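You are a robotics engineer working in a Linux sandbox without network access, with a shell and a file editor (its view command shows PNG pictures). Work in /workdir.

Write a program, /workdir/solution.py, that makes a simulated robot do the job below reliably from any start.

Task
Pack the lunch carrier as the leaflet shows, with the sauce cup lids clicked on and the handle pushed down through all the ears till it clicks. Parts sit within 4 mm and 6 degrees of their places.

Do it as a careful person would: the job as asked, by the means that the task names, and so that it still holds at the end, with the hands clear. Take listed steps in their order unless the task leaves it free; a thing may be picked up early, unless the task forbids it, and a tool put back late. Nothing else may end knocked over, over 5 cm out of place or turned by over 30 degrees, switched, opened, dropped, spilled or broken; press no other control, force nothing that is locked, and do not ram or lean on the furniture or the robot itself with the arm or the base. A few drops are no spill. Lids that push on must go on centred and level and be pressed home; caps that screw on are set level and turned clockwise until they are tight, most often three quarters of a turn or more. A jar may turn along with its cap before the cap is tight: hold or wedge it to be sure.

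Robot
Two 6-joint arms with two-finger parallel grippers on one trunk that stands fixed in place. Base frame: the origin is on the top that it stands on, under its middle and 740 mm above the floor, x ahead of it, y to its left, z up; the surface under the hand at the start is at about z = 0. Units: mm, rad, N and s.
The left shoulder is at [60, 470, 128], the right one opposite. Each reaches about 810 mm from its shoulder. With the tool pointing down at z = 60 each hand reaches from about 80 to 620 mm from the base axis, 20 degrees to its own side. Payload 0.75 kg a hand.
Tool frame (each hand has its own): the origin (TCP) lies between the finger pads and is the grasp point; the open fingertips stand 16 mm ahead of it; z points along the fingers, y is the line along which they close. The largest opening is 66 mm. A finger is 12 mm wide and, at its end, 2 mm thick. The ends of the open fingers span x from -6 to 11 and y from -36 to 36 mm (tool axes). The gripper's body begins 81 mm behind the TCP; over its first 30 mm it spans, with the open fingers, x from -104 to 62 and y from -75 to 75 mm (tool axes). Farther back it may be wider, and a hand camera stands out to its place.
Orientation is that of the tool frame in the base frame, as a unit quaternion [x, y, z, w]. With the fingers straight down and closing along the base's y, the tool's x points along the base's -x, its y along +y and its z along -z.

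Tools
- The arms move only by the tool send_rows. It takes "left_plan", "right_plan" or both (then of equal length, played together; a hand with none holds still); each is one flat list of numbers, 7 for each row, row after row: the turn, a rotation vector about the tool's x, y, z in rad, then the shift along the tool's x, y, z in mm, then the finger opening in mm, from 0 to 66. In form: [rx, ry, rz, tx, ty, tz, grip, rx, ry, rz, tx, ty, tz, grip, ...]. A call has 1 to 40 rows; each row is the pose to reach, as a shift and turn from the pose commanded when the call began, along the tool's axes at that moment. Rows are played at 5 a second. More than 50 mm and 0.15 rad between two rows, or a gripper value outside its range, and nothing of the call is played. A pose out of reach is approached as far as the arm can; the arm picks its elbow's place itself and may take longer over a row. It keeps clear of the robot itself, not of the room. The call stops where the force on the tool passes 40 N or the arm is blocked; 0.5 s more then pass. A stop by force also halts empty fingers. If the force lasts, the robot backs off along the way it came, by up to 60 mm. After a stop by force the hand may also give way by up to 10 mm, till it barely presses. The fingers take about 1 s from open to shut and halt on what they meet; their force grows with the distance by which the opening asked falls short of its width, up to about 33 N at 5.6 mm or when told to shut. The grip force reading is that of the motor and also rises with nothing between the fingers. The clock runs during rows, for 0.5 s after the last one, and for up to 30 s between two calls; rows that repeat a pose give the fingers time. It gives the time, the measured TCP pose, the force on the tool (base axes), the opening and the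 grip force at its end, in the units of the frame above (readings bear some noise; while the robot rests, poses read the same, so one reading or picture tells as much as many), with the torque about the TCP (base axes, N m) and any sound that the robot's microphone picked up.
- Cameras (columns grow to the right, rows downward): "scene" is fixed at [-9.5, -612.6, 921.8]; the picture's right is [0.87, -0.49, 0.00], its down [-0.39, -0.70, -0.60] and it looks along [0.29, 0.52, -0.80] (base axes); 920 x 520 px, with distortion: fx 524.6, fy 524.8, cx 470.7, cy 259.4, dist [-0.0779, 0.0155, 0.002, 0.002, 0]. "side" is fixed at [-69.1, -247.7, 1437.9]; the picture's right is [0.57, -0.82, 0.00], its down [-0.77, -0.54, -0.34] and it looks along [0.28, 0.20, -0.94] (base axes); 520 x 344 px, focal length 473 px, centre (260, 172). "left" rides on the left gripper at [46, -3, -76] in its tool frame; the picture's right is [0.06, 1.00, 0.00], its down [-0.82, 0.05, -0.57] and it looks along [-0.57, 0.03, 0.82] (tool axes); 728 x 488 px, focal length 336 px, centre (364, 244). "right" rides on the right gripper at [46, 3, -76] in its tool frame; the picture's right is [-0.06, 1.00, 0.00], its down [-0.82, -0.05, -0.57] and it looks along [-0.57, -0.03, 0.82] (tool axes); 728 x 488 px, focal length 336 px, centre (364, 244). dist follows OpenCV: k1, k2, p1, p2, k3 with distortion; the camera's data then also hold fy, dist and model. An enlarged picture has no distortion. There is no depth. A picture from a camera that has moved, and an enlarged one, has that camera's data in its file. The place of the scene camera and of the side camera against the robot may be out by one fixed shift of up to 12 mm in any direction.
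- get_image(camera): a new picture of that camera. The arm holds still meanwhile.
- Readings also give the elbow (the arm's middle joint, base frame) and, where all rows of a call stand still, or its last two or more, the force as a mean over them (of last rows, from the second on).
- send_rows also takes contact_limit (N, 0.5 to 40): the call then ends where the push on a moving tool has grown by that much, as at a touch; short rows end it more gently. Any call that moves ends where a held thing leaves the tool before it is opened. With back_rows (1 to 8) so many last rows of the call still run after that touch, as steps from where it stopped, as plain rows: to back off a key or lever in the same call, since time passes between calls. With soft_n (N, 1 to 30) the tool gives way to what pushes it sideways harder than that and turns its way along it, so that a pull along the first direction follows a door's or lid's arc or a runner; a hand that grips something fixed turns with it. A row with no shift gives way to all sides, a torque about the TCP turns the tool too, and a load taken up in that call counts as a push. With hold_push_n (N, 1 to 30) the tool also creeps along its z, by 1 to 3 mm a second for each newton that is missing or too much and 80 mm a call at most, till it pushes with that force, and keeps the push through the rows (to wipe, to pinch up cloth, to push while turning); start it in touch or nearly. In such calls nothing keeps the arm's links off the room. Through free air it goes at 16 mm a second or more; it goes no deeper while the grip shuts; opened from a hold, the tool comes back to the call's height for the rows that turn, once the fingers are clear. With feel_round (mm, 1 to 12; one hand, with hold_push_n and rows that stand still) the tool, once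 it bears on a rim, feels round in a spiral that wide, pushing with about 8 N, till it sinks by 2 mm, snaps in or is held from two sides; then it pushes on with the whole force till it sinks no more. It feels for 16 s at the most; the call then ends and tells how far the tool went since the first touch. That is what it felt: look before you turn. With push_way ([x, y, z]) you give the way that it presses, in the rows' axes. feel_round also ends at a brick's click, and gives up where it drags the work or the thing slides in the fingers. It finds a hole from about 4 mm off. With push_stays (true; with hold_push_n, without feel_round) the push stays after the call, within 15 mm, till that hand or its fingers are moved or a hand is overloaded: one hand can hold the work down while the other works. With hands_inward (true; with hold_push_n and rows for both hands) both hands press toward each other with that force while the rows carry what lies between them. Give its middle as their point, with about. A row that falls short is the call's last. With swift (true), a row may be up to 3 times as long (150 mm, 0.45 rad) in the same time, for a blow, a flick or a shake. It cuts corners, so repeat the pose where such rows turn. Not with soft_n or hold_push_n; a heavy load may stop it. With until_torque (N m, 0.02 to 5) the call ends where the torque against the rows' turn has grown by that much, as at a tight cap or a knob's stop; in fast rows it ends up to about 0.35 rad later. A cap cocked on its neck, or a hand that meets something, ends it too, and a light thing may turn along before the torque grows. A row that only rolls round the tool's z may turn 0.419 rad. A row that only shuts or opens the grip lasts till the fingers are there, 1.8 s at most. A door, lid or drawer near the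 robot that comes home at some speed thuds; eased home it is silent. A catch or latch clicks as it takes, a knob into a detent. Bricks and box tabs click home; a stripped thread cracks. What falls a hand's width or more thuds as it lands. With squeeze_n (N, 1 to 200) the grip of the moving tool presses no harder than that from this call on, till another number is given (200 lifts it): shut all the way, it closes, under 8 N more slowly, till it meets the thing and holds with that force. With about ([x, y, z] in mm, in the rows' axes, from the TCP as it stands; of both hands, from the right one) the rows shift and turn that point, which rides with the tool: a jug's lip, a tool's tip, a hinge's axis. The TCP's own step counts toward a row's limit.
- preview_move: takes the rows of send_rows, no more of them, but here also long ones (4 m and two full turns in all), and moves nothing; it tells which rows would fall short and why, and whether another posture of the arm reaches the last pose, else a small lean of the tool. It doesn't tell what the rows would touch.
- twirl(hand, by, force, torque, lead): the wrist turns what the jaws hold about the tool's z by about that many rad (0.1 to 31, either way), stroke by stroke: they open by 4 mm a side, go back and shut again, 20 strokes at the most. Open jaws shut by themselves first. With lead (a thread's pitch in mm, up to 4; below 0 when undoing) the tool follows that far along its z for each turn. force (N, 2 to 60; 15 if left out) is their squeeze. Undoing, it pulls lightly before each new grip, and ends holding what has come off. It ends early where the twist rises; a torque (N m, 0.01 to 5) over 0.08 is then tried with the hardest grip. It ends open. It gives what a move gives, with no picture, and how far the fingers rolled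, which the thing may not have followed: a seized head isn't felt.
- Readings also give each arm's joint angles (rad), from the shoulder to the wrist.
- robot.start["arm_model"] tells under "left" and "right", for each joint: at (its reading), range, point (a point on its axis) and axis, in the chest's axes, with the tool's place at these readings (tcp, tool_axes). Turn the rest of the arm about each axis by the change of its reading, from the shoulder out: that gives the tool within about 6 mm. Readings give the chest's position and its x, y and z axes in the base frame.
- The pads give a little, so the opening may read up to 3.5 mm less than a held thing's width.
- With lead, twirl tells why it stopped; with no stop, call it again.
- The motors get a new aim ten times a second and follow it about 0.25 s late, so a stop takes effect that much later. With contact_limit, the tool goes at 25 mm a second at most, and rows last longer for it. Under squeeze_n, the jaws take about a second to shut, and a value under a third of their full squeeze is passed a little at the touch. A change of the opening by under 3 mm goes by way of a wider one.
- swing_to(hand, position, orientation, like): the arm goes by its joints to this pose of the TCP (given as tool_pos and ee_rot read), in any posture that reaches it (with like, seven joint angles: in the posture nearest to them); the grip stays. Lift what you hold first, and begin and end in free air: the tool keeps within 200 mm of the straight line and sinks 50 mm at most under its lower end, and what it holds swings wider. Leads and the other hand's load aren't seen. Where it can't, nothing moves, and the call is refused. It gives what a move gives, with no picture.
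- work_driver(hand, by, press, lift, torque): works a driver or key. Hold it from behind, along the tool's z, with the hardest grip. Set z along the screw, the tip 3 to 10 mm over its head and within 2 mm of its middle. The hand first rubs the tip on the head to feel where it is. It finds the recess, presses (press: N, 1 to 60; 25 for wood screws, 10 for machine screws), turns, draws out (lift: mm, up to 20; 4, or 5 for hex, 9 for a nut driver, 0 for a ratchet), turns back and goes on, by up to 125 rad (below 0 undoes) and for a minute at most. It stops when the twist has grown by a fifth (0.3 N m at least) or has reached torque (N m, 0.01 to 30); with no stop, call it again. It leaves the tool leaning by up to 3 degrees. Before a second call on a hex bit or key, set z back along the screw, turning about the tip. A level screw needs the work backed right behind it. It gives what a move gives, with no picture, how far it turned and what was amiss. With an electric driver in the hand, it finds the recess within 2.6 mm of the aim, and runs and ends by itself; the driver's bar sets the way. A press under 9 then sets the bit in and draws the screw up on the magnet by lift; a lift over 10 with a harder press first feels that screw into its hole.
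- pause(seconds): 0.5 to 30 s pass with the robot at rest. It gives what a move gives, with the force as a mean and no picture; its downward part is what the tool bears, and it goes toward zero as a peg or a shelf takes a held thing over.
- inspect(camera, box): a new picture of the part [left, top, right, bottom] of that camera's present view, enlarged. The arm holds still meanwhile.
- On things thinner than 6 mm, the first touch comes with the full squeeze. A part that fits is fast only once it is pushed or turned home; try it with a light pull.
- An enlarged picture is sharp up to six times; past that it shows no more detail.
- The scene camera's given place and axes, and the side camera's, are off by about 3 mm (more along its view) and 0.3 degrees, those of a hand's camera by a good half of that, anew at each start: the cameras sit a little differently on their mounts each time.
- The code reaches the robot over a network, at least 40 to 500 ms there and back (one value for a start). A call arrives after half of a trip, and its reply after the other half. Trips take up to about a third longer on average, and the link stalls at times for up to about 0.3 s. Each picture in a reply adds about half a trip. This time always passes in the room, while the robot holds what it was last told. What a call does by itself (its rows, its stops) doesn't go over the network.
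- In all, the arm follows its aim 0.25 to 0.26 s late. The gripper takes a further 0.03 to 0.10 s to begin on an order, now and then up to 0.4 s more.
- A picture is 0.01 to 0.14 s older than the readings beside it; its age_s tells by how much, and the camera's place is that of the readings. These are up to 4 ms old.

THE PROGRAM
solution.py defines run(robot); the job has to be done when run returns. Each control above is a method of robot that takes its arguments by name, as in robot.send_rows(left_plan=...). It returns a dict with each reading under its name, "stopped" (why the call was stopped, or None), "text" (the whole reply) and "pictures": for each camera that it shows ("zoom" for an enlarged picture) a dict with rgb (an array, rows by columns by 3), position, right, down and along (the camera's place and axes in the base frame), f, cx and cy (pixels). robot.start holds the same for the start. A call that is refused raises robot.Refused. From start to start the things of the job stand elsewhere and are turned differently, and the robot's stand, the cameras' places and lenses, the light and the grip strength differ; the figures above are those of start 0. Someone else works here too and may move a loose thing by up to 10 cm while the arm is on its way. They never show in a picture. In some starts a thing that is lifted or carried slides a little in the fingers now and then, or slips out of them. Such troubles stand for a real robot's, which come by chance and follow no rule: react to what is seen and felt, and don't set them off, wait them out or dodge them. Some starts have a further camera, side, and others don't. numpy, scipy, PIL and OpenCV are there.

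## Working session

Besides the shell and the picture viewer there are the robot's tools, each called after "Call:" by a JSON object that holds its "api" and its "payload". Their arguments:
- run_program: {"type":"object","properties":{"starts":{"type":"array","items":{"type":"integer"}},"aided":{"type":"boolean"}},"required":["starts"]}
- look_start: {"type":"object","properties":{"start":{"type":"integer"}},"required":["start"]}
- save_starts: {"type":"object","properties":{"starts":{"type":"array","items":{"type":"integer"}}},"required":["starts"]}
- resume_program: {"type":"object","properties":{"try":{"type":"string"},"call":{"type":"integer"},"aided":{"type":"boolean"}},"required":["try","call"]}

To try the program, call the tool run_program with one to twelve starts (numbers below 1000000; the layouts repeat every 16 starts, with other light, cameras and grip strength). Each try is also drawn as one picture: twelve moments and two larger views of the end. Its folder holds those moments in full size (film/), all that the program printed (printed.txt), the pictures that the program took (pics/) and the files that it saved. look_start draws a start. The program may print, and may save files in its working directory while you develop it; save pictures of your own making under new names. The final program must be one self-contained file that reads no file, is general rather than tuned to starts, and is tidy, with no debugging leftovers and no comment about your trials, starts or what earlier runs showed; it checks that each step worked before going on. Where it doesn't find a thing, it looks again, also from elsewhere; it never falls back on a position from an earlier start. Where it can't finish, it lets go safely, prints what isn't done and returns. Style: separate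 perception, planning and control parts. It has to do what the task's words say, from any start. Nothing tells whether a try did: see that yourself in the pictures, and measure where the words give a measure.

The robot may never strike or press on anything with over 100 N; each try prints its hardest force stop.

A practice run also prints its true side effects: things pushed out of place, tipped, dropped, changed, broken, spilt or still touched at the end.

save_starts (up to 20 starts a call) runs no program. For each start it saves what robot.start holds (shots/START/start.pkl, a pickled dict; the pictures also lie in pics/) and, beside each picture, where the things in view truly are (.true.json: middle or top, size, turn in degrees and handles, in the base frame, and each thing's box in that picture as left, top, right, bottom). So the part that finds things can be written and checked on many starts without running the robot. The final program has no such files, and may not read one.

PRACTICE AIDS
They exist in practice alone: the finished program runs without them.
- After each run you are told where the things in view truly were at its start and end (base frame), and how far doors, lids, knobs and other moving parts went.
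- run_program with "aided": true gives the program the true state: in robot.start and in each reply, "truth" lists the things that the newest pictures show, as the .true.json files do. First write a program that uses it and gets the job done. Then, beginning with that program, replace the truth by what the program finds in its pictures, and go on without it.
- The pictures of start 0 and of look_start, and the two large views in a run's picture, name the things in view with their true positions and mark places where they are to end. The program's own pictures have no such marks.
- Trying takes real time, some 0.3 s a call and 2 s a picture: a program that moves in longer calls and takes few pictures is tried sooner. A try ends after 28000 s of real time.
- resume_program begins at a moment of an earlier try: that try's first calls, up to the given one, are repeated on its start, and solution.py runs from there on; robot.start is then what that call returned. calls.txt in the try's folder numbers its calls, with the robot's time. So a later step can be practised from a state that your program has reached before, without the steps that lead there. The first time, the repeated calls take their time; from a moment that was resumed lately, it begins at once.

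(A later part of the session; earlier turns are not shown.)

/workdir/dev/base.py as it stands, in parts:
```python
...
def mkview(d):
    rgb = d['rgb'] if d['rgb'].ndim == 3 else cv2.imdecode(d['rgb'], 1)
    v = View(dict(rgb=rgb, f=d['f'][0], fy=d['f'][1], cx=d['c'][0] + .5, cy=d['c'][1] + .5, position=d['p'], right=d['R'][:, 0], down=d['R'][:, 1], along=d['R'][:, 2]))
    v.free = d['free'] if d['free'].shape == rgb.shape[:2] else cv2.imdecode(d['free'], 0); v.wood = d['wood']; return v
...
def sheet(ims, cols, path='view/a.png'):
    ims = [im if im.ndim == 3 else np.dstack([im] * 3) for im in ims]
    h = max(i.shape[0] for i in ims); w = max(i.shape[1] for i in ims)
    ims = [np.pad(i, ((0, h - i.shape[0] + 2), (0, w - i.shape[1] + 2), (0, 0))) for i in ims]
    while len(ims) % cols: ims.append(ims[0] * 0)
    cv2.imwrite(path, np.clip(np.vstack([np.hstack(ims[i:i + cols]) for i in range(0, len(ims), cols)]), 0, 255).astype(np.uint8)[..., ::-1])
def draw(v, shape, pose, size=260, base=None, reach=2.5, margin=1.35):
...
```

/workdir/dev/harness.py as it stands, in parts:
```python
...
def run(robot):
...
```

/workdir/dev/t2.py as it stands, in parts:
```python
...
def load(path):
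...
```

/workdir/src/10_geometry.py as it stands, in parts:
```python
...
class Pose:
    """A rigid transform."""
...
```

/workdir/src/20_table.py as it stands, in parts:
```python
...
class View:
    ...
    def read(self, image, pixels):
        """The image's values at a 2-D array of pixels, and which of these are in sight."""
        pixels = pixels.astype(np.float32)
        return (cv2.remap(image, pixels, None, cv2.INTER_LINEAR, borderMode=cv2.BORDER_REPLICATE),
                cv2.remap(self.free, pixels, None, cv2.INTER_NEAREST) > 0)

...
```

Call:
{"api": "run_program", "payload": {"starts": [2,13], "aided": true}}

```text
start 2: the program ran to its end; ended at 406 s after 216 calls; force stops 0; side effects: none; picture: runs/011_start2/film.png
truly, at the start (base frame, mm): teal tin middle [261.0, -38.0, 26.0], turned -94.0 degrees; cream tin middle [95.0, 154.0, 26.0], turned -96.0 degrees; yellow tin middle [467.0, 74.0, 26.0], turned 178.0 degrees; tin lid middle [297.0, -415.0, 17.0], turned -145.0 degrees; sauce cup middle [326.0, 311.0, 16.0], turned 104.0 degrees; spring roll middle [147.0, -329.0, 13.0], turned 26.0 degrees; sauce cup middle [320.0, 142.0, 16.0], turned -54.0 degrees; spring roll middle [127.0, -151.0, 13.0], turned 17.0 degrees; sauce cup lid middle [438.0, 294.0, 6.0], turned -97.0 degrees; sauce cup lid middle [453.0, 193.0, 6.0], turned 42.0 degrees; carrier handle middle [416.0, -135.0, 107.0], turned -73.0 degrees; handle holder middle [418.0, -134.0, 25.0], turned -73.0 degrees; square dish middle [257.0, -245.0, 4.0], turned -90.0 degrees; leaflet middle [676.0, 137.0, 133.0], turned -91.0 degrees
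truly, at the end (base frame, mm): teal tin middle [189.0, 5.0, 26.0], turned -17.0 degrees; cream tin middle [189.0, 4.0, 72.0], turned -17.0 degrees; yellow tin middle [467.0, 74.0, 26.0], turned 178.0 degrees; tin lid middle [297.0, -415.0, 17.0], turned -145.0 degrees; sauce cup middle [199.0, 33.0, 23.0], turned 27.0 degrees; spring roll middle [147.0, -329.0, 13.0], turned 26.0 degrees; sauce cup middle [181.0, -20.0, 23.0], turned -102.0 degrees; spring roll middle [196.0, 27.0, 66.0], turned 163.0 degrees; sauce cup lid middle [199.0, 33.0, 36.0], turned 10.0 degrees; carrier handle middle [416.0, -135.0, 107.0], turned -73.0 degrees; handle holder middle [418.0, -134.0, 25.0], turned -73.0 degrees; square dish middle [257.0, -245.0, 4.0], turned -90.0 degrees
ilt [0.  0.1]
   grip #184 left width 15.5 force 0.1
   go #185 miss [ 0.  -0.1 -1.4]
   fit62 Tin v2 share 0.79 moved [ 0.3 -0.7 -0.9] [-0.  0.  0.] -> [199.3  -1.3  46.4]
  TRUE teal tin [-0.3  1.  26. ] yaw -1 tilt 0; cream tin [ 0.  0. 72.] yaw 0 tilt 0; sauce cup [ 1.9 29.7 23. ] yaw 43 tilt 0; sauce cup [ -1.1 -25.3  23. ] yaw -86 tilt 0; sauce cup lid [ -1.1 -25.3  36. ] yaw 22 tilt 0; sauce cup lid [ 1.9 29.7 36. ] yaw 27 tilt 0
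  SEEN teal tin [-0.5  0.6 -0.2] yaw -0.0; cream tin [ 0.   0.  46.4] yaw 0.0; sauce cup lid [ 0.9 29.6 28.6] yaw -89.9; sauce cup lid [ -1.1 -26.8  27.8] yaw 89.9; sauce cup [ 0.3 29.8  6.2] yaw 89.9; sauce cup [ -0.8 -26.1   5.8] yaw 90.0
STEP 7 the first spring roll after call 189 t=352 real 580 cpu 19
   fit63 Roll v1 share 0.99 moved [ 0.1 -0.2  0.6] [ 0.  -0.   0.3] -> [ 137.  -157.     1.1]
   go #196 miss [ 0.4 -1.   0.5]
   fit64 Roll v1 share 1.00 moved [-0.2 -0.3 -0.3] [ 0.   0.  -0.1] -> [ 136.8 -157.3    0.8]
   fit65 Roll v2 share 0.99 moved [ 0.1  0.1 -0. ] [0. 0. 0.] -> [ 136.9 -157.2    0.8]
   go #199 miss [-0.1 -0.1  0.7]
   go #200 miss [ 0.2  0.5 -0.2]
   grip #201 right width 29.7 force 12.7
   go #202 miss [-0.6  0.5 -0.2]
   fit66 Roll v2 share 0.65 moved [-0.4 -0.2  0.7] [0.9 1.  0.2] -> [ 3.1 -0.2 24.3]
   fit67 Tin v2 share 0.82 moved [ 0.   0.3 -0.4] [-0.   0.  -0.1] -> [199.4  -0.9  46. ]
   go #208 miss [-1.6 -0.2 -3.4]
   go #209 miss [-0.4  0.7  0.3]
   go #210 miss [0.2 0.5 0.8] held [206.3  22.6  63.7] yaw 163.5 tilt [0.2 0.1]
   grip #211 right width 34.0 force 0.1
   go #212 miss [-0.2 -0.1 -1. ]
   fit68 Tin v2 share 0.97 moved [-0.4 -0.9 -0.3] [-0.  0. -0.] -> [198.9  -1.8  45.7]
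   fit69 Roll v2 share 0.24 moved [ 0.5 -1.6 -0.2] [ 0.   0.  -3.1] -> [206.7  20.5  51.8]
   fit70 Roll v2 share 0.23 moved [-1.1  2.7  0. ] [-0.   0.   2.5] -> [203.1  22.8  52. ]
   fit71 Roll v2 share 0.24 moved [-1.4  0.8  0.4] [ 0.   0.  -0.2] -> [201.7  23.6  52.4]
Traceback (most recent call last):
  File "solution.py", line 1527, in run
    step(); report(job)
    ~~~~^^
  File "solution.py", line 1261, in <lambda>
    ("the first spring roll", lambda: self.put_in(scene.rolls[0], 24.0)),
                                      ~~~~~~~~~~~^^^^^^^^^^^^^^^^^^^^^^
  File "solution.py", line 1410, in put_in
    self.find(part, views)
    ~~~~~~~~~^^^^^^^^^^^^^
  File "solution.py", line 1296, in find
    raise Trouble(f"the {part.name} is not to be seen")
<run_path>.Trouble: the spring roll is not to be seen

start 13: the program ran to its end; ended at 396 s after 204 calls; force stops 0; side effects: none; picture: runs/011_start13/film.png
truly, at the start (base frame, mm): teal tin middle [230.0, -63.0, 26.0], turned 143.0 degrees; cream tin middle [293.0, 119.0, 26.0], turned 96.0 degrees; yellow tin middle [453.0, 68.0, 26.0], turned -104.0 degrees; tin lid middle [522.0, -352.0, 17.0], turned -52.0 degrees; sauce cup middle [283.0, 382.0, 16.0], turned -135.0 degrees; spring roll middle [57.0, -104.0, 13.0], turned 44.0 degrees; sauce cup middle [325.0, 237.0, 16.0], turned -6.0 degrees; spring roll middle [382.0, -359.0, 13.0], turned 74.0 degrees; sauce cup lid middle [433.0, 391.0, 6.0], turned 147.0 degrees; sauce cup lid middle [73.0, 257.0, 6.0], turned 23.0 degrees; carrier handle middle [438.0, -151.0, 107.0], turned -82.0 degrees; leaflet middle [651.0, 231.0, 133.0], turned -87.0 degrees; square dish middle [257.0, -245.0, 4.0], turned -90.0 degrees
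truly, at the end (base frame, mm): teal tin middle [193.0, -16.0, 26.0], turned 163.0 degrees; cream tin middle [193.0, -17.0, 73.0], turned 164.0 degrees; yellow tin middle [453.0, 68.0, 26.0], turned -104.0 degrees; tin lid middle [522.0, -352.0, 17.0], turned -52.0 degrees; sauce cup middle [196.0, -40.0, 23.0], turned 132.0 degrees; spring roll middle [47.0, -95.0, 14.0], turned 44.0 degrees; sauce cup middle [201.0, 13.0, 23.0], turned 6.0 degrees; spring roll middle [382.0, -359.0, 13.0], turned 74.0 degrees; sauce cup lid middle [201.0, 14.0, 36.0], turned 53.0 degrees; sauce cup lid middle [196.0, -40.0, 41.0], turned 6.0 degrees; carrier handle middle [438.0, -151.0, 107.0], turned -82.0 degrees; square dish middle [257.0, -245.0, 4.0], turned -90.0 degrees; handle holder middle [440.0, -150.0, 25.0], turned -82.0 degrees
> [193.6 -13.5   0.6]
   go #184 miss [ 0.5  0.2 -1.6]
   go #185 miss [ 0.8 -0.2  3.8] held [194.6 -14.   47.9] yaw -16.2 tilt [-0.2  0.3]
   grip #186 left width 15.5 force 0.0
   go #187 miss [-0.9  0.  -0.3]
   fit64 Tin v2 share 0.77 moved [-0.2 -0.6  0.2] [-0.  -0.   0.2] -> [193.5 -14.1  48.3]
  TRUE teal tin [ 0.3 -1.  26. ] yaw -1 tilt 0; cream tin [ 0.  0. 73.] yaw 0 tilt 1; sauce cup [-9.2 21.3 23. ] yaw -32 tilt 0; sauce cup [  0.6 -31.   23. ] yaw 22 tilt 0; sauce cup lid [  0.9 -32.   36. ] yaw 69 tilt 0; sauce cup lid [-9.2 21.3 41. ] yaw 22 tilt 3
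  SEEN teal tin [0.  0.6 0.6] yaw -0.2; cream tin [ 0.   0.  48.3] yaw 0.0; sauce cup lid [-0.3 30.3 29. ] yaw 89.4; sauce cup lid [  9.8 -23.9  28.7] yaw 89.4; sauce cup [-0.  31.   6.9] yaw 89.4; sauce cup [  8.9 -20.6   6.8] yaw 16.2
STEP 7 the first spring roll after call 191 t=369 real 634 cpu 20
   fit65 Roll v1 share 1.00 moved [-0.4 -0.1  2.5] [-0.   0.   0.5] -> [  56.9 -102.1    2.8]
   go #198 miss [-2.7  0.6  0.4]
   fit66 Roll v1 share 0.99 moved [ 0.1 -0.1 -0.5] [-0.   0.  -0.1] -> [  56.9 -102.3    2.2]
   fit67 Roll v2 share 0.96 moved [0.  0.1 0.4] [-0.  0.  0.] -> [  56.9 -102.2    2.6]
   go #201 miss [-0.4  0.4  0.4]
   go #202 miss [ 0.7  0.2 -0. ]
   grip #203 right width 30.0 force 9.7
   #204 stopped in row 10 (right hand): the held thing left the tool; the commanded pose is now the measured one
Traceback (most recent call last):
  File "solution.py", line 1527, in run
    step(); report(job)
    ~~~~^^
  File "solution.py", line 1261, in <lambda>
    ("the first spring roll", lambda: self.put_in(scene.rolls[0], 24.0)),
                                      ~~~~~~~~~~~^^^^^^^^^^^^^^^^^^^^^^
  File "solution.py", line 1391, in put_in
    arm, tin = self.pick(part), self.top
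               ~~~~~~~~~^^^^^^
  File "solution.py", line 1345, in pick
    arm.go(arm.pose.raised(45))
    ~~~~~~^^^^^^^^^^^^^^^^^^^^^
  File "solution.py", line 1489, in g
    r = f(self, *a, **k); after(self, r, *a, **k); return r
  File "solution.py", line 1158, in go
    follow({self: legs}, pace, free)
    ~~~~~~^^^^^^^^^^^^^^^^^^^^^^^^^^
  File "solution.py", line 1226, in follow
    play({arm: aims for arm, (_, aims, _) in plans.items()})
    ~~~~^^^^^^^^^^^^^^^^^^^^^^^^^^^^^^^^^^^^^^^^^^^^^^^^^^^^
  File "solution.py", line 1220, in play
    raise Trouble(reply["stopped"])
<run_path>.Trouble: stopped in row 10 (right hand): the held thing left the tool; the commanded pose is now the measured one
```

```bash
cd /workdir; grep -v "go #.*miss \[[^]]*\]$" runs/011_start2/printed.txt | cut -c1-170 | head -118
```

```text
STEP 0 the look at the table after call 0 t=0 real 0 cpu 0
  TRUE teal tin [ 0.  0. 26.] yaw 0 tilt 0
  SEEN 
STEP 1 the teal tin after call 35 t=64 real 102 cpu 14
   fit22 Tin v1 share 0.99 moved [-0.2 -0.1  0.2] [ 0.  -0.  -0.1] -> [271.  -43.9   0.1]
   fit23 Tin v1 share 1.00 moved [-0.1  0.3  0.2] [ 0.  -0.   0.1] -> [270.9 -43.6   0.2]
   fit24 Tin v2 share 1.00 moved [ 0.1 -0.3  0.2] [ 0. -0. -0.] -> [270.9 -43.9   0.5]
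   grip #44 right width 1.7 force 26.3
   fit25 Tin v2 share 0.81 moved [0.2 0.2 0.3] [ 0.1 -0.2  0.3] -> [ 2.8  0.2 36.5]
   go #54 miss [-0.6 -0.7  3.1] held [199.3  -0.7   0.1] yaw 163.4 tilt [0.1 0. ]
   grip #55 right width 15.5 force 0.1
   fit26 Tin v2 share 1.00 moved [-0.8 -0.5  0.1] [-0.   0.   0.2] -> [199.2  -0.5   0.1]
  TRUE teal tin [ 0.  0. 26.] yaw 0 tilt 0
  SEEN teal tin [0.  0.  0.1] yaw 0.0
STEP 2 the first sauce cup after call 60 t=107 real 170 cpu 15
   fit27 Cup v1 share 1.00 moved [-0.1  0.1  0.1] [-0. -0. -0.] -> [336.6 304.8   0.3]
   fit28 Cup v1 share 1.00 moved [-0.1 -0.1  0.1] [-0. -0. -0.] -> [336.5 304.6   0.4]
   fit29 Cup v2 share 1.00 moved [-0.   0.1  0.1] [-0. -0. -0.] -> [336.5 304.7   0.5]
   grip #72 left width 43.2 force 25.8
   fit30 Cup v2 share 0.65 moved [ 0.5 -0.6  0.9] [0.  0.4 0. ] -> [ 2.1 -0.6 37.9]
   fit31 Tin v2 share 0.67 moved [-0.3 -0.3 -0.3] [-0.  -0.  -0.2] -> [198.9  -0.8  -0.2]
   go #80 miss [ 0.3 -0.6  3.4] held [207.6  26.2   7.2] yaw -106.3 tilt [-0.2  0.3]
   grip #81 left width 50.2 force 0.0
   fit32 Tin v2 share 0.81 moved [ 0.1  0.2 -0.3] [-0.  0. -0.] -> [199.   -0.6  -0.5]
   fit33 Cup v2 share 0.99 moved [ 0.7 -0.9  0.5] [ 0. -0. -0.] -> [207.9  26.1   6.3]
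  TRUE teal tin [ 0.  0. 26.] yaw 0 tilt 0; sauce cup [ 1.5 27.5 23. ] yaw 44 tilt 0
  SEEN teal tin [ 0.   0.  -0.5] yaw 0.0; sauce cup [ 0.9 28.1  6.3] yaw -90.0
STEP 3 the second sauce cup after call 86 t=153 real 238 cpu 16
   fit34 Cup v1 share 1.00 moved [-0.1 -0.1  0.1] [-0. -0. -0.] -> [330.1 135.9   0.3]
   fit35 Cup v1 share 1.00 moved [-0.1  0.   0.1] [-0. -0. -0.] -> [330.  136.    0.4]
   fit36 Cup v2 share 1.00 moved [-0.   0.   0.1] [-0. -0. -0.] -> [330.  136.    0.6]
   grip #95 left width 42.6 force 26.1
   fit37 Cup v2 share 0.71 moved [-0.9  0.1  1.2] [-0.3  0.3  0. ] -> [ 0.5  0.1 37.3]
   fit38 Tin v2 share 0.71 moved [-0.  -0.1 -0.2] [-0.  -0.   0.1] -> [199.   -0.6  -0.7]
   go #103 miss [0.1 0.1 3.3] held [190.8 -28.4   6.6] yaw -106.5 tilt [0.1 0.1]
   grip #104 left width 49.5 force 0.1
   fit39 Tin v2 share 0.85 moved [-0.   0.1  0.1] [ 0.  -0.   0.1] -> [199.   -0.6  -0.7]
   fit40 Cup v2 share 0.59 moved [0.2 0.3 0.3] [ 0.  0. -0.] -> [190.9 -28.2   5.6]
  TRUE teal tin [ 0.  0. 26.] yaw 0 tilt 0; sauce cup [ 1.2 28.4 23. ] yaw 44 tilt 0; sauce cup [ -0.2 -28.2  23. ] yaw -85 tilt 0
  SEEN teal tin [ 0.   0.  -0.7] yaw 0.0; sauce cup [ 1.  28.2  6.3] yaw 89.9; sauce cup [  0.1 -28.7   5.6] yaw 89.9
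STEP 4 the first sauce cup lid after call 109 t=196 real 310 cpu 17
   fit41 CupLid v1 share 1.00 moved [-0.2 -0.2 -0.1] [0. 0. 0.] -> [463.4 186.5  -0.7]
   fit42 CupLid v1 share 1.00 moved [-0.2 -0.  -0.2] [0. 0. 0.] -> [463.2 186.4  -0.9]
   fit43 CupLid v2 share 1.00 moved [ 0.1 -0.1 -0.2] [0. 0. 0.] -> [463.3 186.3  -1.1]
   grip #118 left width 49.5 force 26.1
   fit44 CupLid v2 share 0.98 moved [ 0.6 -0.2 -0.1] [ 0.   0.1 -0. ] -> [ 2.8 -0.2 19.2]
   fit45 Tin v2 share 0.67 moved [ 0.3 -0.5  0.4] [0.  0.  0.1] -> [199.2  -1.   -0.3]
   fit46 Cup v2 share 0.59 moved [ 0.2  1.1 -0. ] [ 0. -0. -0.] -> [208.1  27.2   6.2]
   #126 heard: snap
   go #126 miss [ 0.5 -1.4  2.4] held [208.6  25.8  29.7] yaw -106.5 tilt [-0.2 -0.1]
   press #127 6 F [0.2, -3.5, 14.0] tool [208.   23.3  48.8] held [208.6  25.9  29.6] yaw -106.5 tilt [-0.3  0.5]
   press #128 6 F [1.5, -4.2, 20.7] tool [207.9  23.4  48.8] held [208.5  26.   29.5] yaw -106.4 tilt [-0.2  0.4]
   press #129 6 F [0.0, -1.4, 24.2] tool [207.8  23.6  48.8] held [208.4  26.2  29.5] yaw -106.4 tilt [-0.1  0.5]
   press #130 6 F [0.5, -6.0, 29.7] tool [208.   23.5  48.4] held [208.6  26.1  29.2] yaw -106.4 tilt [-0.1  0.5]
   press #131 6 F [-0.5, 2.8, 30.5] tool [207.8  24.1  48.3] held [208.3  26.7  29.1] yaw -106.4 tilt [-0.   0.4]
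   press #132 -30 F [0.6, -4.4, 9.3] tool [208.   24.5  48.4] held [208.6  27.2  29.2] yaw -106.5 tilt [-0.1  0.1]
   grip #133 left width 56.8 force 0.0
   fit47 Tin v2 share 0.84 moved [ 0.1  0.7 -0. ] [ 0.  -0.  -0.3] -> [199.4  -0.3  -0.3]
   fit48 CupLid v2 share 0.60 moved [ 0.5 -0.3  0.3] [ 0. -0. -0.] -> [208.6  26.9  28.6]
  TRUE teal tin [ 0.  0. 26.] yaw 0 tilt 0; sauce cup [ 1.7 28.7 23. ] yaw 45 tilt 0; sauce cup [  0.5 -29.1  23. ] yaw -84 tilt 0; sauce cup lid [ 1.7 28.7 36. ] yaw 28 
  SEEN teal tin [ 0.   0.  -0.3] yaw 0.0; sauce cup lid [ 1.  28.7 28.6] yaw -89.7; sauce cup [ 0.5 28.9  6.2] yaw -90.0; sauce cup [ -0.1 -29.1   5.6] yaw -89.9
STEP 5 the second sauce cup lid after call 138 t=250 real 417 cpu 17
   fit49 CupLid v1 share 1.00 moved [-0.3  0.  -0.1] [0. 0. 0.] -> [448.3 288.4  -0.5]
   fit50 CupLid v1 share 1.00 moved [ 0.2 -0.1 -0.2] [0. 0. 0.] -> [448.5 288.3  -0.7]
   fit51 CupLid v2 share 1.00 moved [ 0.  -0.  -0.2] [0. 0. 0.] -> [448.5 288.3  -0.9]
   grip #147 left width 49.5 force 26.2
   fit52 CupLid v2 share 0.87 moved [ 0.5 -0.1  0.2] [-0.3  0.5  0. ] -> [ 3.8 -0.1 20.5]
   fit53 Tin v2 share 0.75 moved [ 0.   0.1 -0.1] [ 0.  -0.   0.1] -> [199.4  -0.2  -0.4]
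   fit54 Cup v2 share 0.47 moved [0.3 2.1 0.2] [ 0.  0. -0.] -> [191.2 -26.    5.8]
   #155 heard: snap
   go #155 miss [0.6 0.4 2.8] held [191.8 -25.7  29.5] yaw -106.7 tilt [-0.1  0.2]
   press #156 6 F [-0.7, 4.3, 11.5] tool [190.8 -29.4  49.8] held [191.8 -25.9  29.3] yaw -107.0 tilt [-0.3  0.2]
   press #157 6 F [0.4, -1.6, 20.7] tool [190.7 -29.5  49.7] held [191.7 -26.1  29.2] yaw -107.0 tilt [-0.3  0.2]
   press #158 6 F [0.3, -0.8, 24.0] tool [190.5 -29.5  49.7] held [191.4 -26.2  29.1] yaw -107.0 tilt [-0.2  0.3]
   press #159 6 F [-0.5, 7.6, 24.8] tool [190.3 -29.3  49.6] held [191.2 -25.9  29.1] yaw -107.0 tilt [-0.1  0.2]
   press #160 6 F [-1.1, 5.6, 29.6] tool [190.1 -28.9  48.4] held [191.  -25.5  27.9] yaw -107.0 tilt [-0.1  0.1]
   press #161 -30 F [-0.1, -1.0, 7.1] tool [190.2 -28.8  48.5] held [191.1 -25.2  28. ] yaw -107.0 tilt [-0.1 -0.2]
   grip #162 left width 56.4 force 0.0
   fit55 Tin v2 share 0.81 moved [-0.2  0.2  0.2] [ 0.  -0.  -0.1] -> [199.2  -0.   -0.2]
   fit56 CupLid v2 share 0.52 moved [-0.5 -0.7  0. ] [ 0. -0.  0.] -> [190.6 -26.7  27.8]
  TRUE teal tin [ 0.  0. 26.] yaw 0 tilt 0; sauce cup [ 1.7 28.7 23. ] yaw 44 tilt 0; sauce cup [ -0.3 -26.2  23. ] yaw -85 tilt 0; sauce cup lid [ -0.3 -26.2  36. ] yaw 
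  SEEN teal tin [ 0.   0.  -0.2] yaw 0.0; sauce cup lid [ 1.3 28.4 28.6] yaw -89.7; sauce cup lid [ -0.6 -28.   27.8] yaw -89.9; sauce cup [ 0.7 28.6  6.2] yaw -89.9; sau
STEP 6 the cream tin after call 167 t=308 real 510 cpu 18
   fit57 Tin v1 share 0.83 moved [-0.4 -0.1  0.2] [-0.  -0.  -0.2] -> [105.6 147.5  -0.1]
   fit58 Tin v1 share 0.94 moved [-0.1 -0.1  0.1] [-0.  -0.  -0.1] -> [105.6 147.4   0. ]
   fit59 Tin v2 share 0.94 moved [0.1 0.2 0.3] [-0.  -0.   0.1] -> [105.7 147.7   0.3]
   grip #176 left width 1.7 force 26.0
   fit60 Tin v2 share 0.80 moved [0.5 0.2 0.5] [-0.9 -0.2  0.3] -> [ 3.4  0.2 38.7]
   fit61 Tin v1 share 0.55 moved [-0.2 -0.5  0. ] [-0.   0.   0.1] -> [199.1  -0.5  -0.2]
   go #183 miss [ 0.1 -0.8  2.3] held [199.1  -1.4  45.6] yaw -16.6 tilt [0.  0.1]
   grip #184 left width 15.5 force 0.1
   fit62 Tin v2 share 0.79 moved [ 0.3 -0.7 -0.9] [-0.  0.  0.] -> [199.3  -1.3  46.4]
  TRUE teal tin [-0.3  1.  26. ] yaw -1 tilt 0; cream tin [ 0.  0. 72.] yaw 0 tilt 0; sauce cup [ 1.9 29.7 23. ] yaw 43 tilt 0; sauce cup [ -1.1 -25.3  23. ] yaw -86 tilt
  SEEN teal tin [-0.5  0.6 -0.2] yaw -0.0; cream tin [ 0.   0.  46.4] yaw 0.0; sauce cup lid [ 0.9 29.6 28.6] yaw -89.9; sauce cup lid [ -1.1 -26.8  27.8] yaw 89.9; sauce
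STEP 7 the first spring roll after call 189 t=352 real 580 cpu 19
   fit63 Roll v1 share 0.99 moved [ 0.1 -0.2  0.6] [ 0.  -0.   0.3] -> [ 137.  -157.     1.1]
   fit64 Roll v1 share 1.00 moved [-0.2 -0.3 -0.3] [ 0.   0.  -0.1] -> [ 136.8 -157.3    0.8]
   fit65 Roll v2 share 0.99 moved [ 0.1  0.1 -0. ] [0. 0. 0.] -> [ 136.9 -157.2    0.8]
   grip #201 right width 29.7 force 12.7
   fit66 Roll v2 share 0.65 moved [-0.4 -0.2  0.7] [0.9 1.  0.2] -> [ 3.1 -0.2 24.3]
   fit67 Tin v2 share 0.82 moved [ 0.   0.3 -0.4] [-0.   0.  -0.1] -> [199.4  -0.9  46. ]
   go #210 miss [0.2 0.5 0.8] held [206.3  22.6  63.7] yaw 163.5 tilt [0.2 0.1]
   grip #211 right width 34.0 force 0.1
   fit68 Tin v2 share 0.97 moved [-0.4 -0.9 -0.3] [-0.  0. -0.] -> [198.9  -1.8  45.7]
   fit69 Roll v2 share 0.24 moved [ 0.5 -1.6 -0.2] [ 0.   0.  -3.1] -> [206.7  20.5  51.8]
   fit70 Roll v2 share 0.23 moved [-1.1  2.7  0. ] [-0.   0.   2.5] -> [203.1  22.8  52. ]
   fit71 Roll v2 share 0.24 moved [-1.4  0.8  0.4] [ 0.   0.  -0.2] -> [201.7  23.6  52.4]
Traceback (most recent call last):
  File "solution.py", line 1527, in run
    step(); report(job)
    ~~~~^^
  File "solution.py", line 1261, in <lambda>
    ("the first spring roll", lambda: self.put_in(scene.rolls[0], 24.0)),
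                                      ~~~~~~~~~~~^^^^^^^^^^^^^^^^^^^^^^
  File "solution.py", line 1410, in put_in
    self.find(part, views)
    ~~~~~~~~~^^^^^^^^^^^^^
  File "solution.py", line 1296, in find
```

```bash
cd /workdir && sed -n '/STEP 3/,/STEP 6/p' runs/011_start13/printed.txt | grep -v "v1 share [01].[09]" | cut -c1-190
```

```text
STEP 3 the second sauce cup after call 87 t=162 real 257 cpu 16
   go #91 miss [1.1 1.  0.7]
   fit36 Cup v2 share 1.00 moved [ 0.  -0.1  0.1] [-0. -0. -0.] -> [283.3 385.3   0.3]
   go #94 miss [-0.9 -1.6  0.7]
   go #95 miss [ 0.5 -0.2 -0.1]
   grip #96 left width 41.8 force 32.1
   go #97 miss [ 0.   0.6 -0.8]
   fit37 Cup v2 share 0.68 moved [ 0.3 -0.1 -0.5] [0.2 0.4 0. ] -> [ 2.6 -0.1 36.5]
   fit38 Tin v2 share 0.81 moved [ 0.2 -0.1  0.1] [-0.  -0.   0.1] -> [194.3 -13.9   0.3]
   go #102 miss [-0.6 -0.1 -3.6]
   go #103 miss [ 0.  -1.   0.7]
   go #104 miss [ 0.1 -0.7  3.8] held [186.2 -42.5   8.1] yaw -107.0 tilt [-0.2  0.2]
   grip #105 left width 48.8 force 0.1
   go #106 miss [ 0.2  0.  -1. ]
   fit39 Tin v2 share 0.85 moved [-0.2 -0.1  0.3] [ 0.   0.  -0.1] -> [194.1 -14.    0.5]
   fit40 Cup v2 share 0.59 moved [ 1.  -1.7  0.2] [-0.  0. -0.] -> [187.  -43.4   6.5]
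  TRUE teal tin [ 0.  0. 26.] yaw 0 tilt 0; sauce cup [-0.8 30.1 23. ] yaw -30 tilt 0; sauce cup [  0.5 -29.1  23. ] yaw 24 tilt 0
  SEEN teal tin [0.  0.  0.5] yaw 0.0; sauce cup [ 0.1 29.3  6.8] yaw 89.9; sauce cup [  1.7 -30.2   6.5] yaw -89.9
STEP 4 the first sauce cup lid after call 110 t=205 real 339 cpu 16
   go #114 miss [-0.3  1.9  0.7]
   fit43 CupLid v2 share 0.97 moved [ 0.2 -0.  -0.2] [0. 0. 0.] -> [433.9 393.6  -0.6]
   go #117 miss [-0.4  0.8  0.5]
   go #118 miss [ 0.5  0.5 -0.4]
   grip #119 left width 49.6 force 32.7
   go #120 miss [-0.4  0.1 -2.3]
   fit44 CupLid v2 share 0.96 moved [ 0.3 -0.4 -0.7] [ 0.  -0.1 -0. ] -> [ 2.9 -0.4 19.1]
   fit45 Tin v2 share 0.71 moved [-0.1  0.   0. ] [ 0. -0. -0.] -> [194.  -14.    0.5]
   fit46 Cup v2 share 0.62 moved [-0.6  1.7  0.1] [ 0.  0. -0.] -> [202.1  15.7   6.9]
   go #125 miss [-0.6 -0.6  1.5]
   go #126 miss [-1.   0.2 -0.6]
   go #127 miss [ 0.6 -0.3  1.3]
   #128 heard: snap
   go #128 miss [ 0.5 -0.9  2.7] held [202.7  14.7  30.6] yaw -107.0 tilt [-0.3  0.1]
   press #129 6 F [0.0, 0.6, 14.5] tool [201.9  11.5  49.4] held [202.4  14.3  30.3] yaw -107.0 tilt [-0.2  0.2]
   press #130 6 F [1.6, -2.4, 18.9] tool [201.7  11.4  49.3] held [202.2  14.2  30.2] yaw -107.0 tilt [-0.2  0.4]
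   press #131 6 F [0.0, 4.5, 19.1] tool [201.4  11.9  49.2] held [201.9  14.7  30.1] yaw -107.0 tilt [-0.1  0.1]
   press #132 6 F [0.9, -4.7, 33.0] tool [201.5  11.7  48.5] held [202.   14.6  29.4] yaw -107.0 tilt [-0.2  0.1]
   press #133 6 F [-0.7, -0.6, 35.0] tool [201.3  12.3  46.7] held [201.7  15.2  27.5] yaw -106.9 tilt [-0.1 -0. ]
   press #134 -30 F [1.1, 0.8, 4.9] tool [201.1  12.7  46.1] held [201.6  15.7  27. ] yaw -106.9 tilt [-0.  -0.3]
   grip #135 left width 56.2 force 0.1
   go #136 miss [-0.4  0.3 -1.4]
   fit47 Tin v2 share 0.84 moved [0.1 0.4 0. ] [0. 0. 0.] -> [194.  -13.6   0.6]
   fit48 CupLid v2 share 0.48 moved [-0.4 -0.6  0.2] [ 0. -0. -0.] -> [201.6  15.1  29. ]
  TRUE teal tin [ 0.  0. 26.] yaw 0 tilt 0; sauce cup [-10.2  23.   23. ] yaw -30 tilt 0; sauce cup [  0.8 -30.1  23. ] yaw 22 tilt 0; sauce cup lid [  0.8 -30.1  36. ] yaw 70 tilt 0
  SEEN teal tin [0.  0.  0.6] yaw 0.0; sauce cup lid [-1.  29.7 29. ] yaw 90.0; sauce cup [-0.7 30.3  6.9] yaw 89.9; sauce cup [  1.8 -30.6   6.5] yaw -89.9
STEP 5 the second sauce cup lid after call 140 t=267 real 458 cpu 17
   go #144 miss [ 0.3 -1.3  0.5]
   fit51 CupLid v2 share 0.92 moved [ 0.  -0.1 -0.2] [0. 0. 0.] -> [ 73.8 259.6  -0.6]
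   go #147 miss [-0.  -0.6  0.6]
   go #148 miss [-0.4 -0.5  0.8]
   grip #149 left width 49.2 force 32.3
   go #150 miss [ 0.2 -0.9  0.3]
   fit52 CupLid v2 share 0.80 moved [ 0.8 -0.2 -0.6] [-0.4  1.2 -0. ] -> [ 3.5 -0.2 19.8]
   fit53 Tin v2 share 0.75 moved [-0.2 -0.3 -0.1] [-0. -0.  0.] -> [193.8 -13.9   0.5]
   fit54 Cup v2 share 0.00 moved [0. 0. 0.] [0. 0. 0.] -> [187.  -43.4   6.5]
   fit55 Cup v2 share 0.45 moved [-0.6 -0.9  0. ] [ 0. -0. -0.] -> [196.3 -36.4   6.5]
   fit56 Cup v2 share 0.46 moved [-0.1  0.   0.3] [ 0.  0. -0.] -> [196.3 -36.3   6.8]
   go #155 miss [-0.6  0.8 -4.7]
   go #156 miss [-0.4  0.2 -0.2]
   go #157 miss [ 0.4 -1.9  6.3] held [196.7 -38.5  34. ] yaw -106.8 tilt [-0.1  0.7]
   press #158 6 F [-0.3, -2.3, 14.0] tool [196.1 -41.6  52.3] held [196.8 -38.9  32.4] yaw -106.9 tilt [-0.2  1. ]
   press #159 6 F [-2.6, 4.4, 15.8] tool [196.  -41.5  52. ] held [196.7 -38.7  32.1] yaw -106.9 tilt [-0.2  0.9]
   press #160 6 F [2.3, -11.6, 26.5] tool [195.9 -41.5  51.9] held [196.6 -38.8  32. ] yaw -106.9 tilt [-0.2  0.9]
   press #161 6 F [0.1, -7.0, 28.5] tool [195.8 -41.2  51.6] held [196.5 -38.5  31.7] yaw -106.9 tilt [-0.2  0.9]
   press #162 6 F [-1.4, -1.0, 31.1] tool [195.6 -40.9  50.8] held [196.2 -38.1  30.9] yaw -107.0 tilt [-0.2  0.8]
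   press #163 -30 F [0.0, -2.3, 7.6] tool [195.7 -40.6  51.1] held [196.3 -37.8  31.2] yaw -107.0 tilt [-0.2  0.5]
   grip #164 left width 56.2 force 0.0
   go #165 miss [1.8 0.1 0.4]
   fit57 Tin v2 share 0.76 moved [0.2 1.  0.1] [0.  0.  0.1] -> [194.  -12.9   0.6]
   fit58 CupLid v2 share 0.47 moved [-0.1 -3.4 -0. ] [ 0. -0.  0.] -> [196.2 -39.8  28.7]
  TRUE teal tin [ 0.  0. 26.] yaw 0 tilt 0; sauce cup [-9.9 22.1 23. ] yaw -31 tilt 0; sauce cup [  1.1 -31.   23. ] yaw 23 tilt 0; sauce cup lid [  1.1 -31.   36. ] yaw 70 tilt 0; sauce cup
  SEEN teal tin [0.  0.  0.6] yaw 0.0; sauce cup lid [-0.7 29.  29. ] yaw 89.8; sauce cup lid [  9.8 -25.1  28.7] yaw 89.9; sauce cup [-0.4 29.7  6.9] yaw 89.8; sauce cup [  8.9 -21.8   6.8]
STEP 6 the cream tin after call 169 t=328 real 564 cpu 20
```

```bash
cd /workdir && cat >> dev/base.py <<'EOF'
class Log:
    def __init__(s, run):
        s.__dict__ = pickle.load(open(glob.glob('runs/%s*' % run.replace('_', '_start') if '_' not in run else 'runs/' + run.replace('_', '_start'))[0] + '/log.pkl', 'rb'))
    def view(s, i): return mkview(s.views[i])
    def fit(s, i):
        f = s.fits[i]; sh = object.__new__(globals()[f['shape'][0]]); sh.__dict__.update(f['shape'][1]); vs = []
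        for j, p, R in f['views']: v = s.view(j); v.pose = Pose(p, R); v.id = j; vs.append(v)
        return sh, Pose(*f['pose']), Pose(*f['out']), vs, f
def label(im, t):
    im = np.ascontiguousarray(im); cv2.putText(im, t, (3, 14), 0, 0.5, (255, 0, 255), 1, cv2.LINE_AA); return im
EOF
cat > dev/fv.py <<'EOF'
exec(open('dev/base.py').read())
ims = []; size = int(sys.argv[1])
for a in sys.argv[2:]:
    if '_' in a: L = Log(a); continue
    sh, p0, p1, vs, f = L.fit(int(a))
    for v in vs:
        im = draw(v, sh, p1, size, margin=1.3 if sh.radius > 50 else 2.2)
        if im is not None: ims.append(label(im, 'fit%s v%d %.2f' % (a, v.id, f['share'])))
sheet(ims, max(1, 1600 // size))
EOF
python3 dev/fv.py 390 011_13 40 46 56 58 011_2 46 54 69 66
python3 - <<'EOF'
exec(open('/workdir/dev/base.py').read())
for r in ('011_13', '011_2'):
    L = Log(r); last = None
    for n, name, kw, d in L.log:
        if name in ('get_image', 'inspect') and n > 80:
            c = sorted(t['centre'] for t in d['truth'] if t['name'] == 'sauce cup' and t['centre'][2] > 20)
            if c and c != last: print(n, c, end='; '); last = c
    print()
    print(np.array([np.r_[l[5][:3], np.degrees(l[5][3:]), np.sqrt(np.diag(l[4]))[:3]] for l in L.learn if l[0]])[2::2])
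EOF
```

```text
86 [[202.0, 11.0, 23.0]]; 100 [[184.0, -45.0, 85.0], [202.0, 11.0, 23.0]]; 109 [[186.0, -46.0, 23.0], [202.0, 11.0, 23.0]]; 139 [[196.0, -41.0, 23.0], [201.0, 13.0, 23.0]]; 168 [[196.0, -40.0, 23.0], [201.0, 14.0, 23.0]]; 190 [[196.0, -40.0, 23.0], [201.0, 13.0, 23.0]]; 
[[-0.38 -0.96  0.47 -0.03  0.05  0.    0.37  0.54  0.4 ]
 [ 0.6   0.21 -0.14  0.    0.06 -0.02  0.26  0.21  0.13]
 [ 0.09  0.62 -0.41 -0.03  0.04 -0.08  0.16  0.19  0.12]
 [-0.   -0.26  0.13 -0.01 -0.03 -0.01  0.1   0.14  0.08]
 [-0.14 -0.09 -0.06  0.05 -0.06 -0.01  0.18  0.19  0.11]
 [-0.05  0.2  -0.08  0.03  0.01 -0.01  0.09  0.2   0.19]
 [ 0.16 -0.24  0.07 -0.01  0.01 -0.01  0.15  0.11  0.08]
 [ 0.24 -0.56 -0.01  0.1   0.06  0.06  0.11  0.36  0.19]
 [-0.02 -0.13  0.03 -0.   -0.01  0.07  0.18  0.18  0.11]
 [-0.16  0.59  0.02 -0.02  0.01 -0.01  0.16  0.13  0.1 ]
 [ 0.25  0.03  0.08  0.05  0.02  0.02  0.14  0.11  0.08]
 [ 0.04  0.13 -0.07 -0.01 -0.01  0.02  0.18  0.15  0.1 ]
 [ 0.02 -0.3   0.24  0.02 -0.    0.05  0.13  0.28  0.19]]
85 [[198.0, 32.0, 23.0]]; 99 [[180.0, -22.0, 85.0], [198.0, 32.0, 23.0]]; 108 [[181.0, -22.0, 23.0], [198.0, 32.0, 23.0]]; 137 [[181.0, -22.0, 23.0], [199.0, 33.0, 23.0]]; 166 [[181.0, -19.0, 23.0], [199.0, 33.0, 23.0]]; 215 [[181.0, -20.0, 23.0], [199.0, 33.0, 23.0]]; 
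[[-0.22  0.02  0.07 -0.06 -0.11  0.02  0.15  0.28  0.18]
 [ 0.5   0.22  0.16 -0.03  0.05 -0.05  0.25  0.23  0.17]
 [-0.24 -0.13 -0.32 -0.05  0.02 -0.03  0.17  0.19  0.14]
 [ 0.14 -0.57  0.07  0.02  0.01  0.02  0.1   0.28  0.12]
 [-0.23 -0.    0.36 -0.02 -0.02 -0.03  0.17  1.36  0.17]
 [ 0.27  0.25  0.09 -0.01  0.07 -0.05  0.12  0.11  0.1 ]
 [-0.19 -0.1  -0.06  0.06 -0.02 -0.    0.22  0.17  0.14]
 [-0.25  0.19  0.13  0.01 -0.01 -0.03  0.15  0.15  0.09]
 [ 0.11 -0.    0.12 -0.02  0.04  0.1   0.18  1.25  0.17]
 [ 0.14 -0.06 -0.02  0.02 -0.03 -0.03  0.14  0.24  0.12]
 [-0.02 -0.18  0.07  0.03  0.02  0.01  0.2   0.16  0.13]
 [-0.28  0.16 -0.23  0.01 -0.01 -0.    0.2   0.18  0.15]
 [-0.02 -0.15  0.27 -0.02  0.02  0.05  0.15  0.24  0.19]]
```

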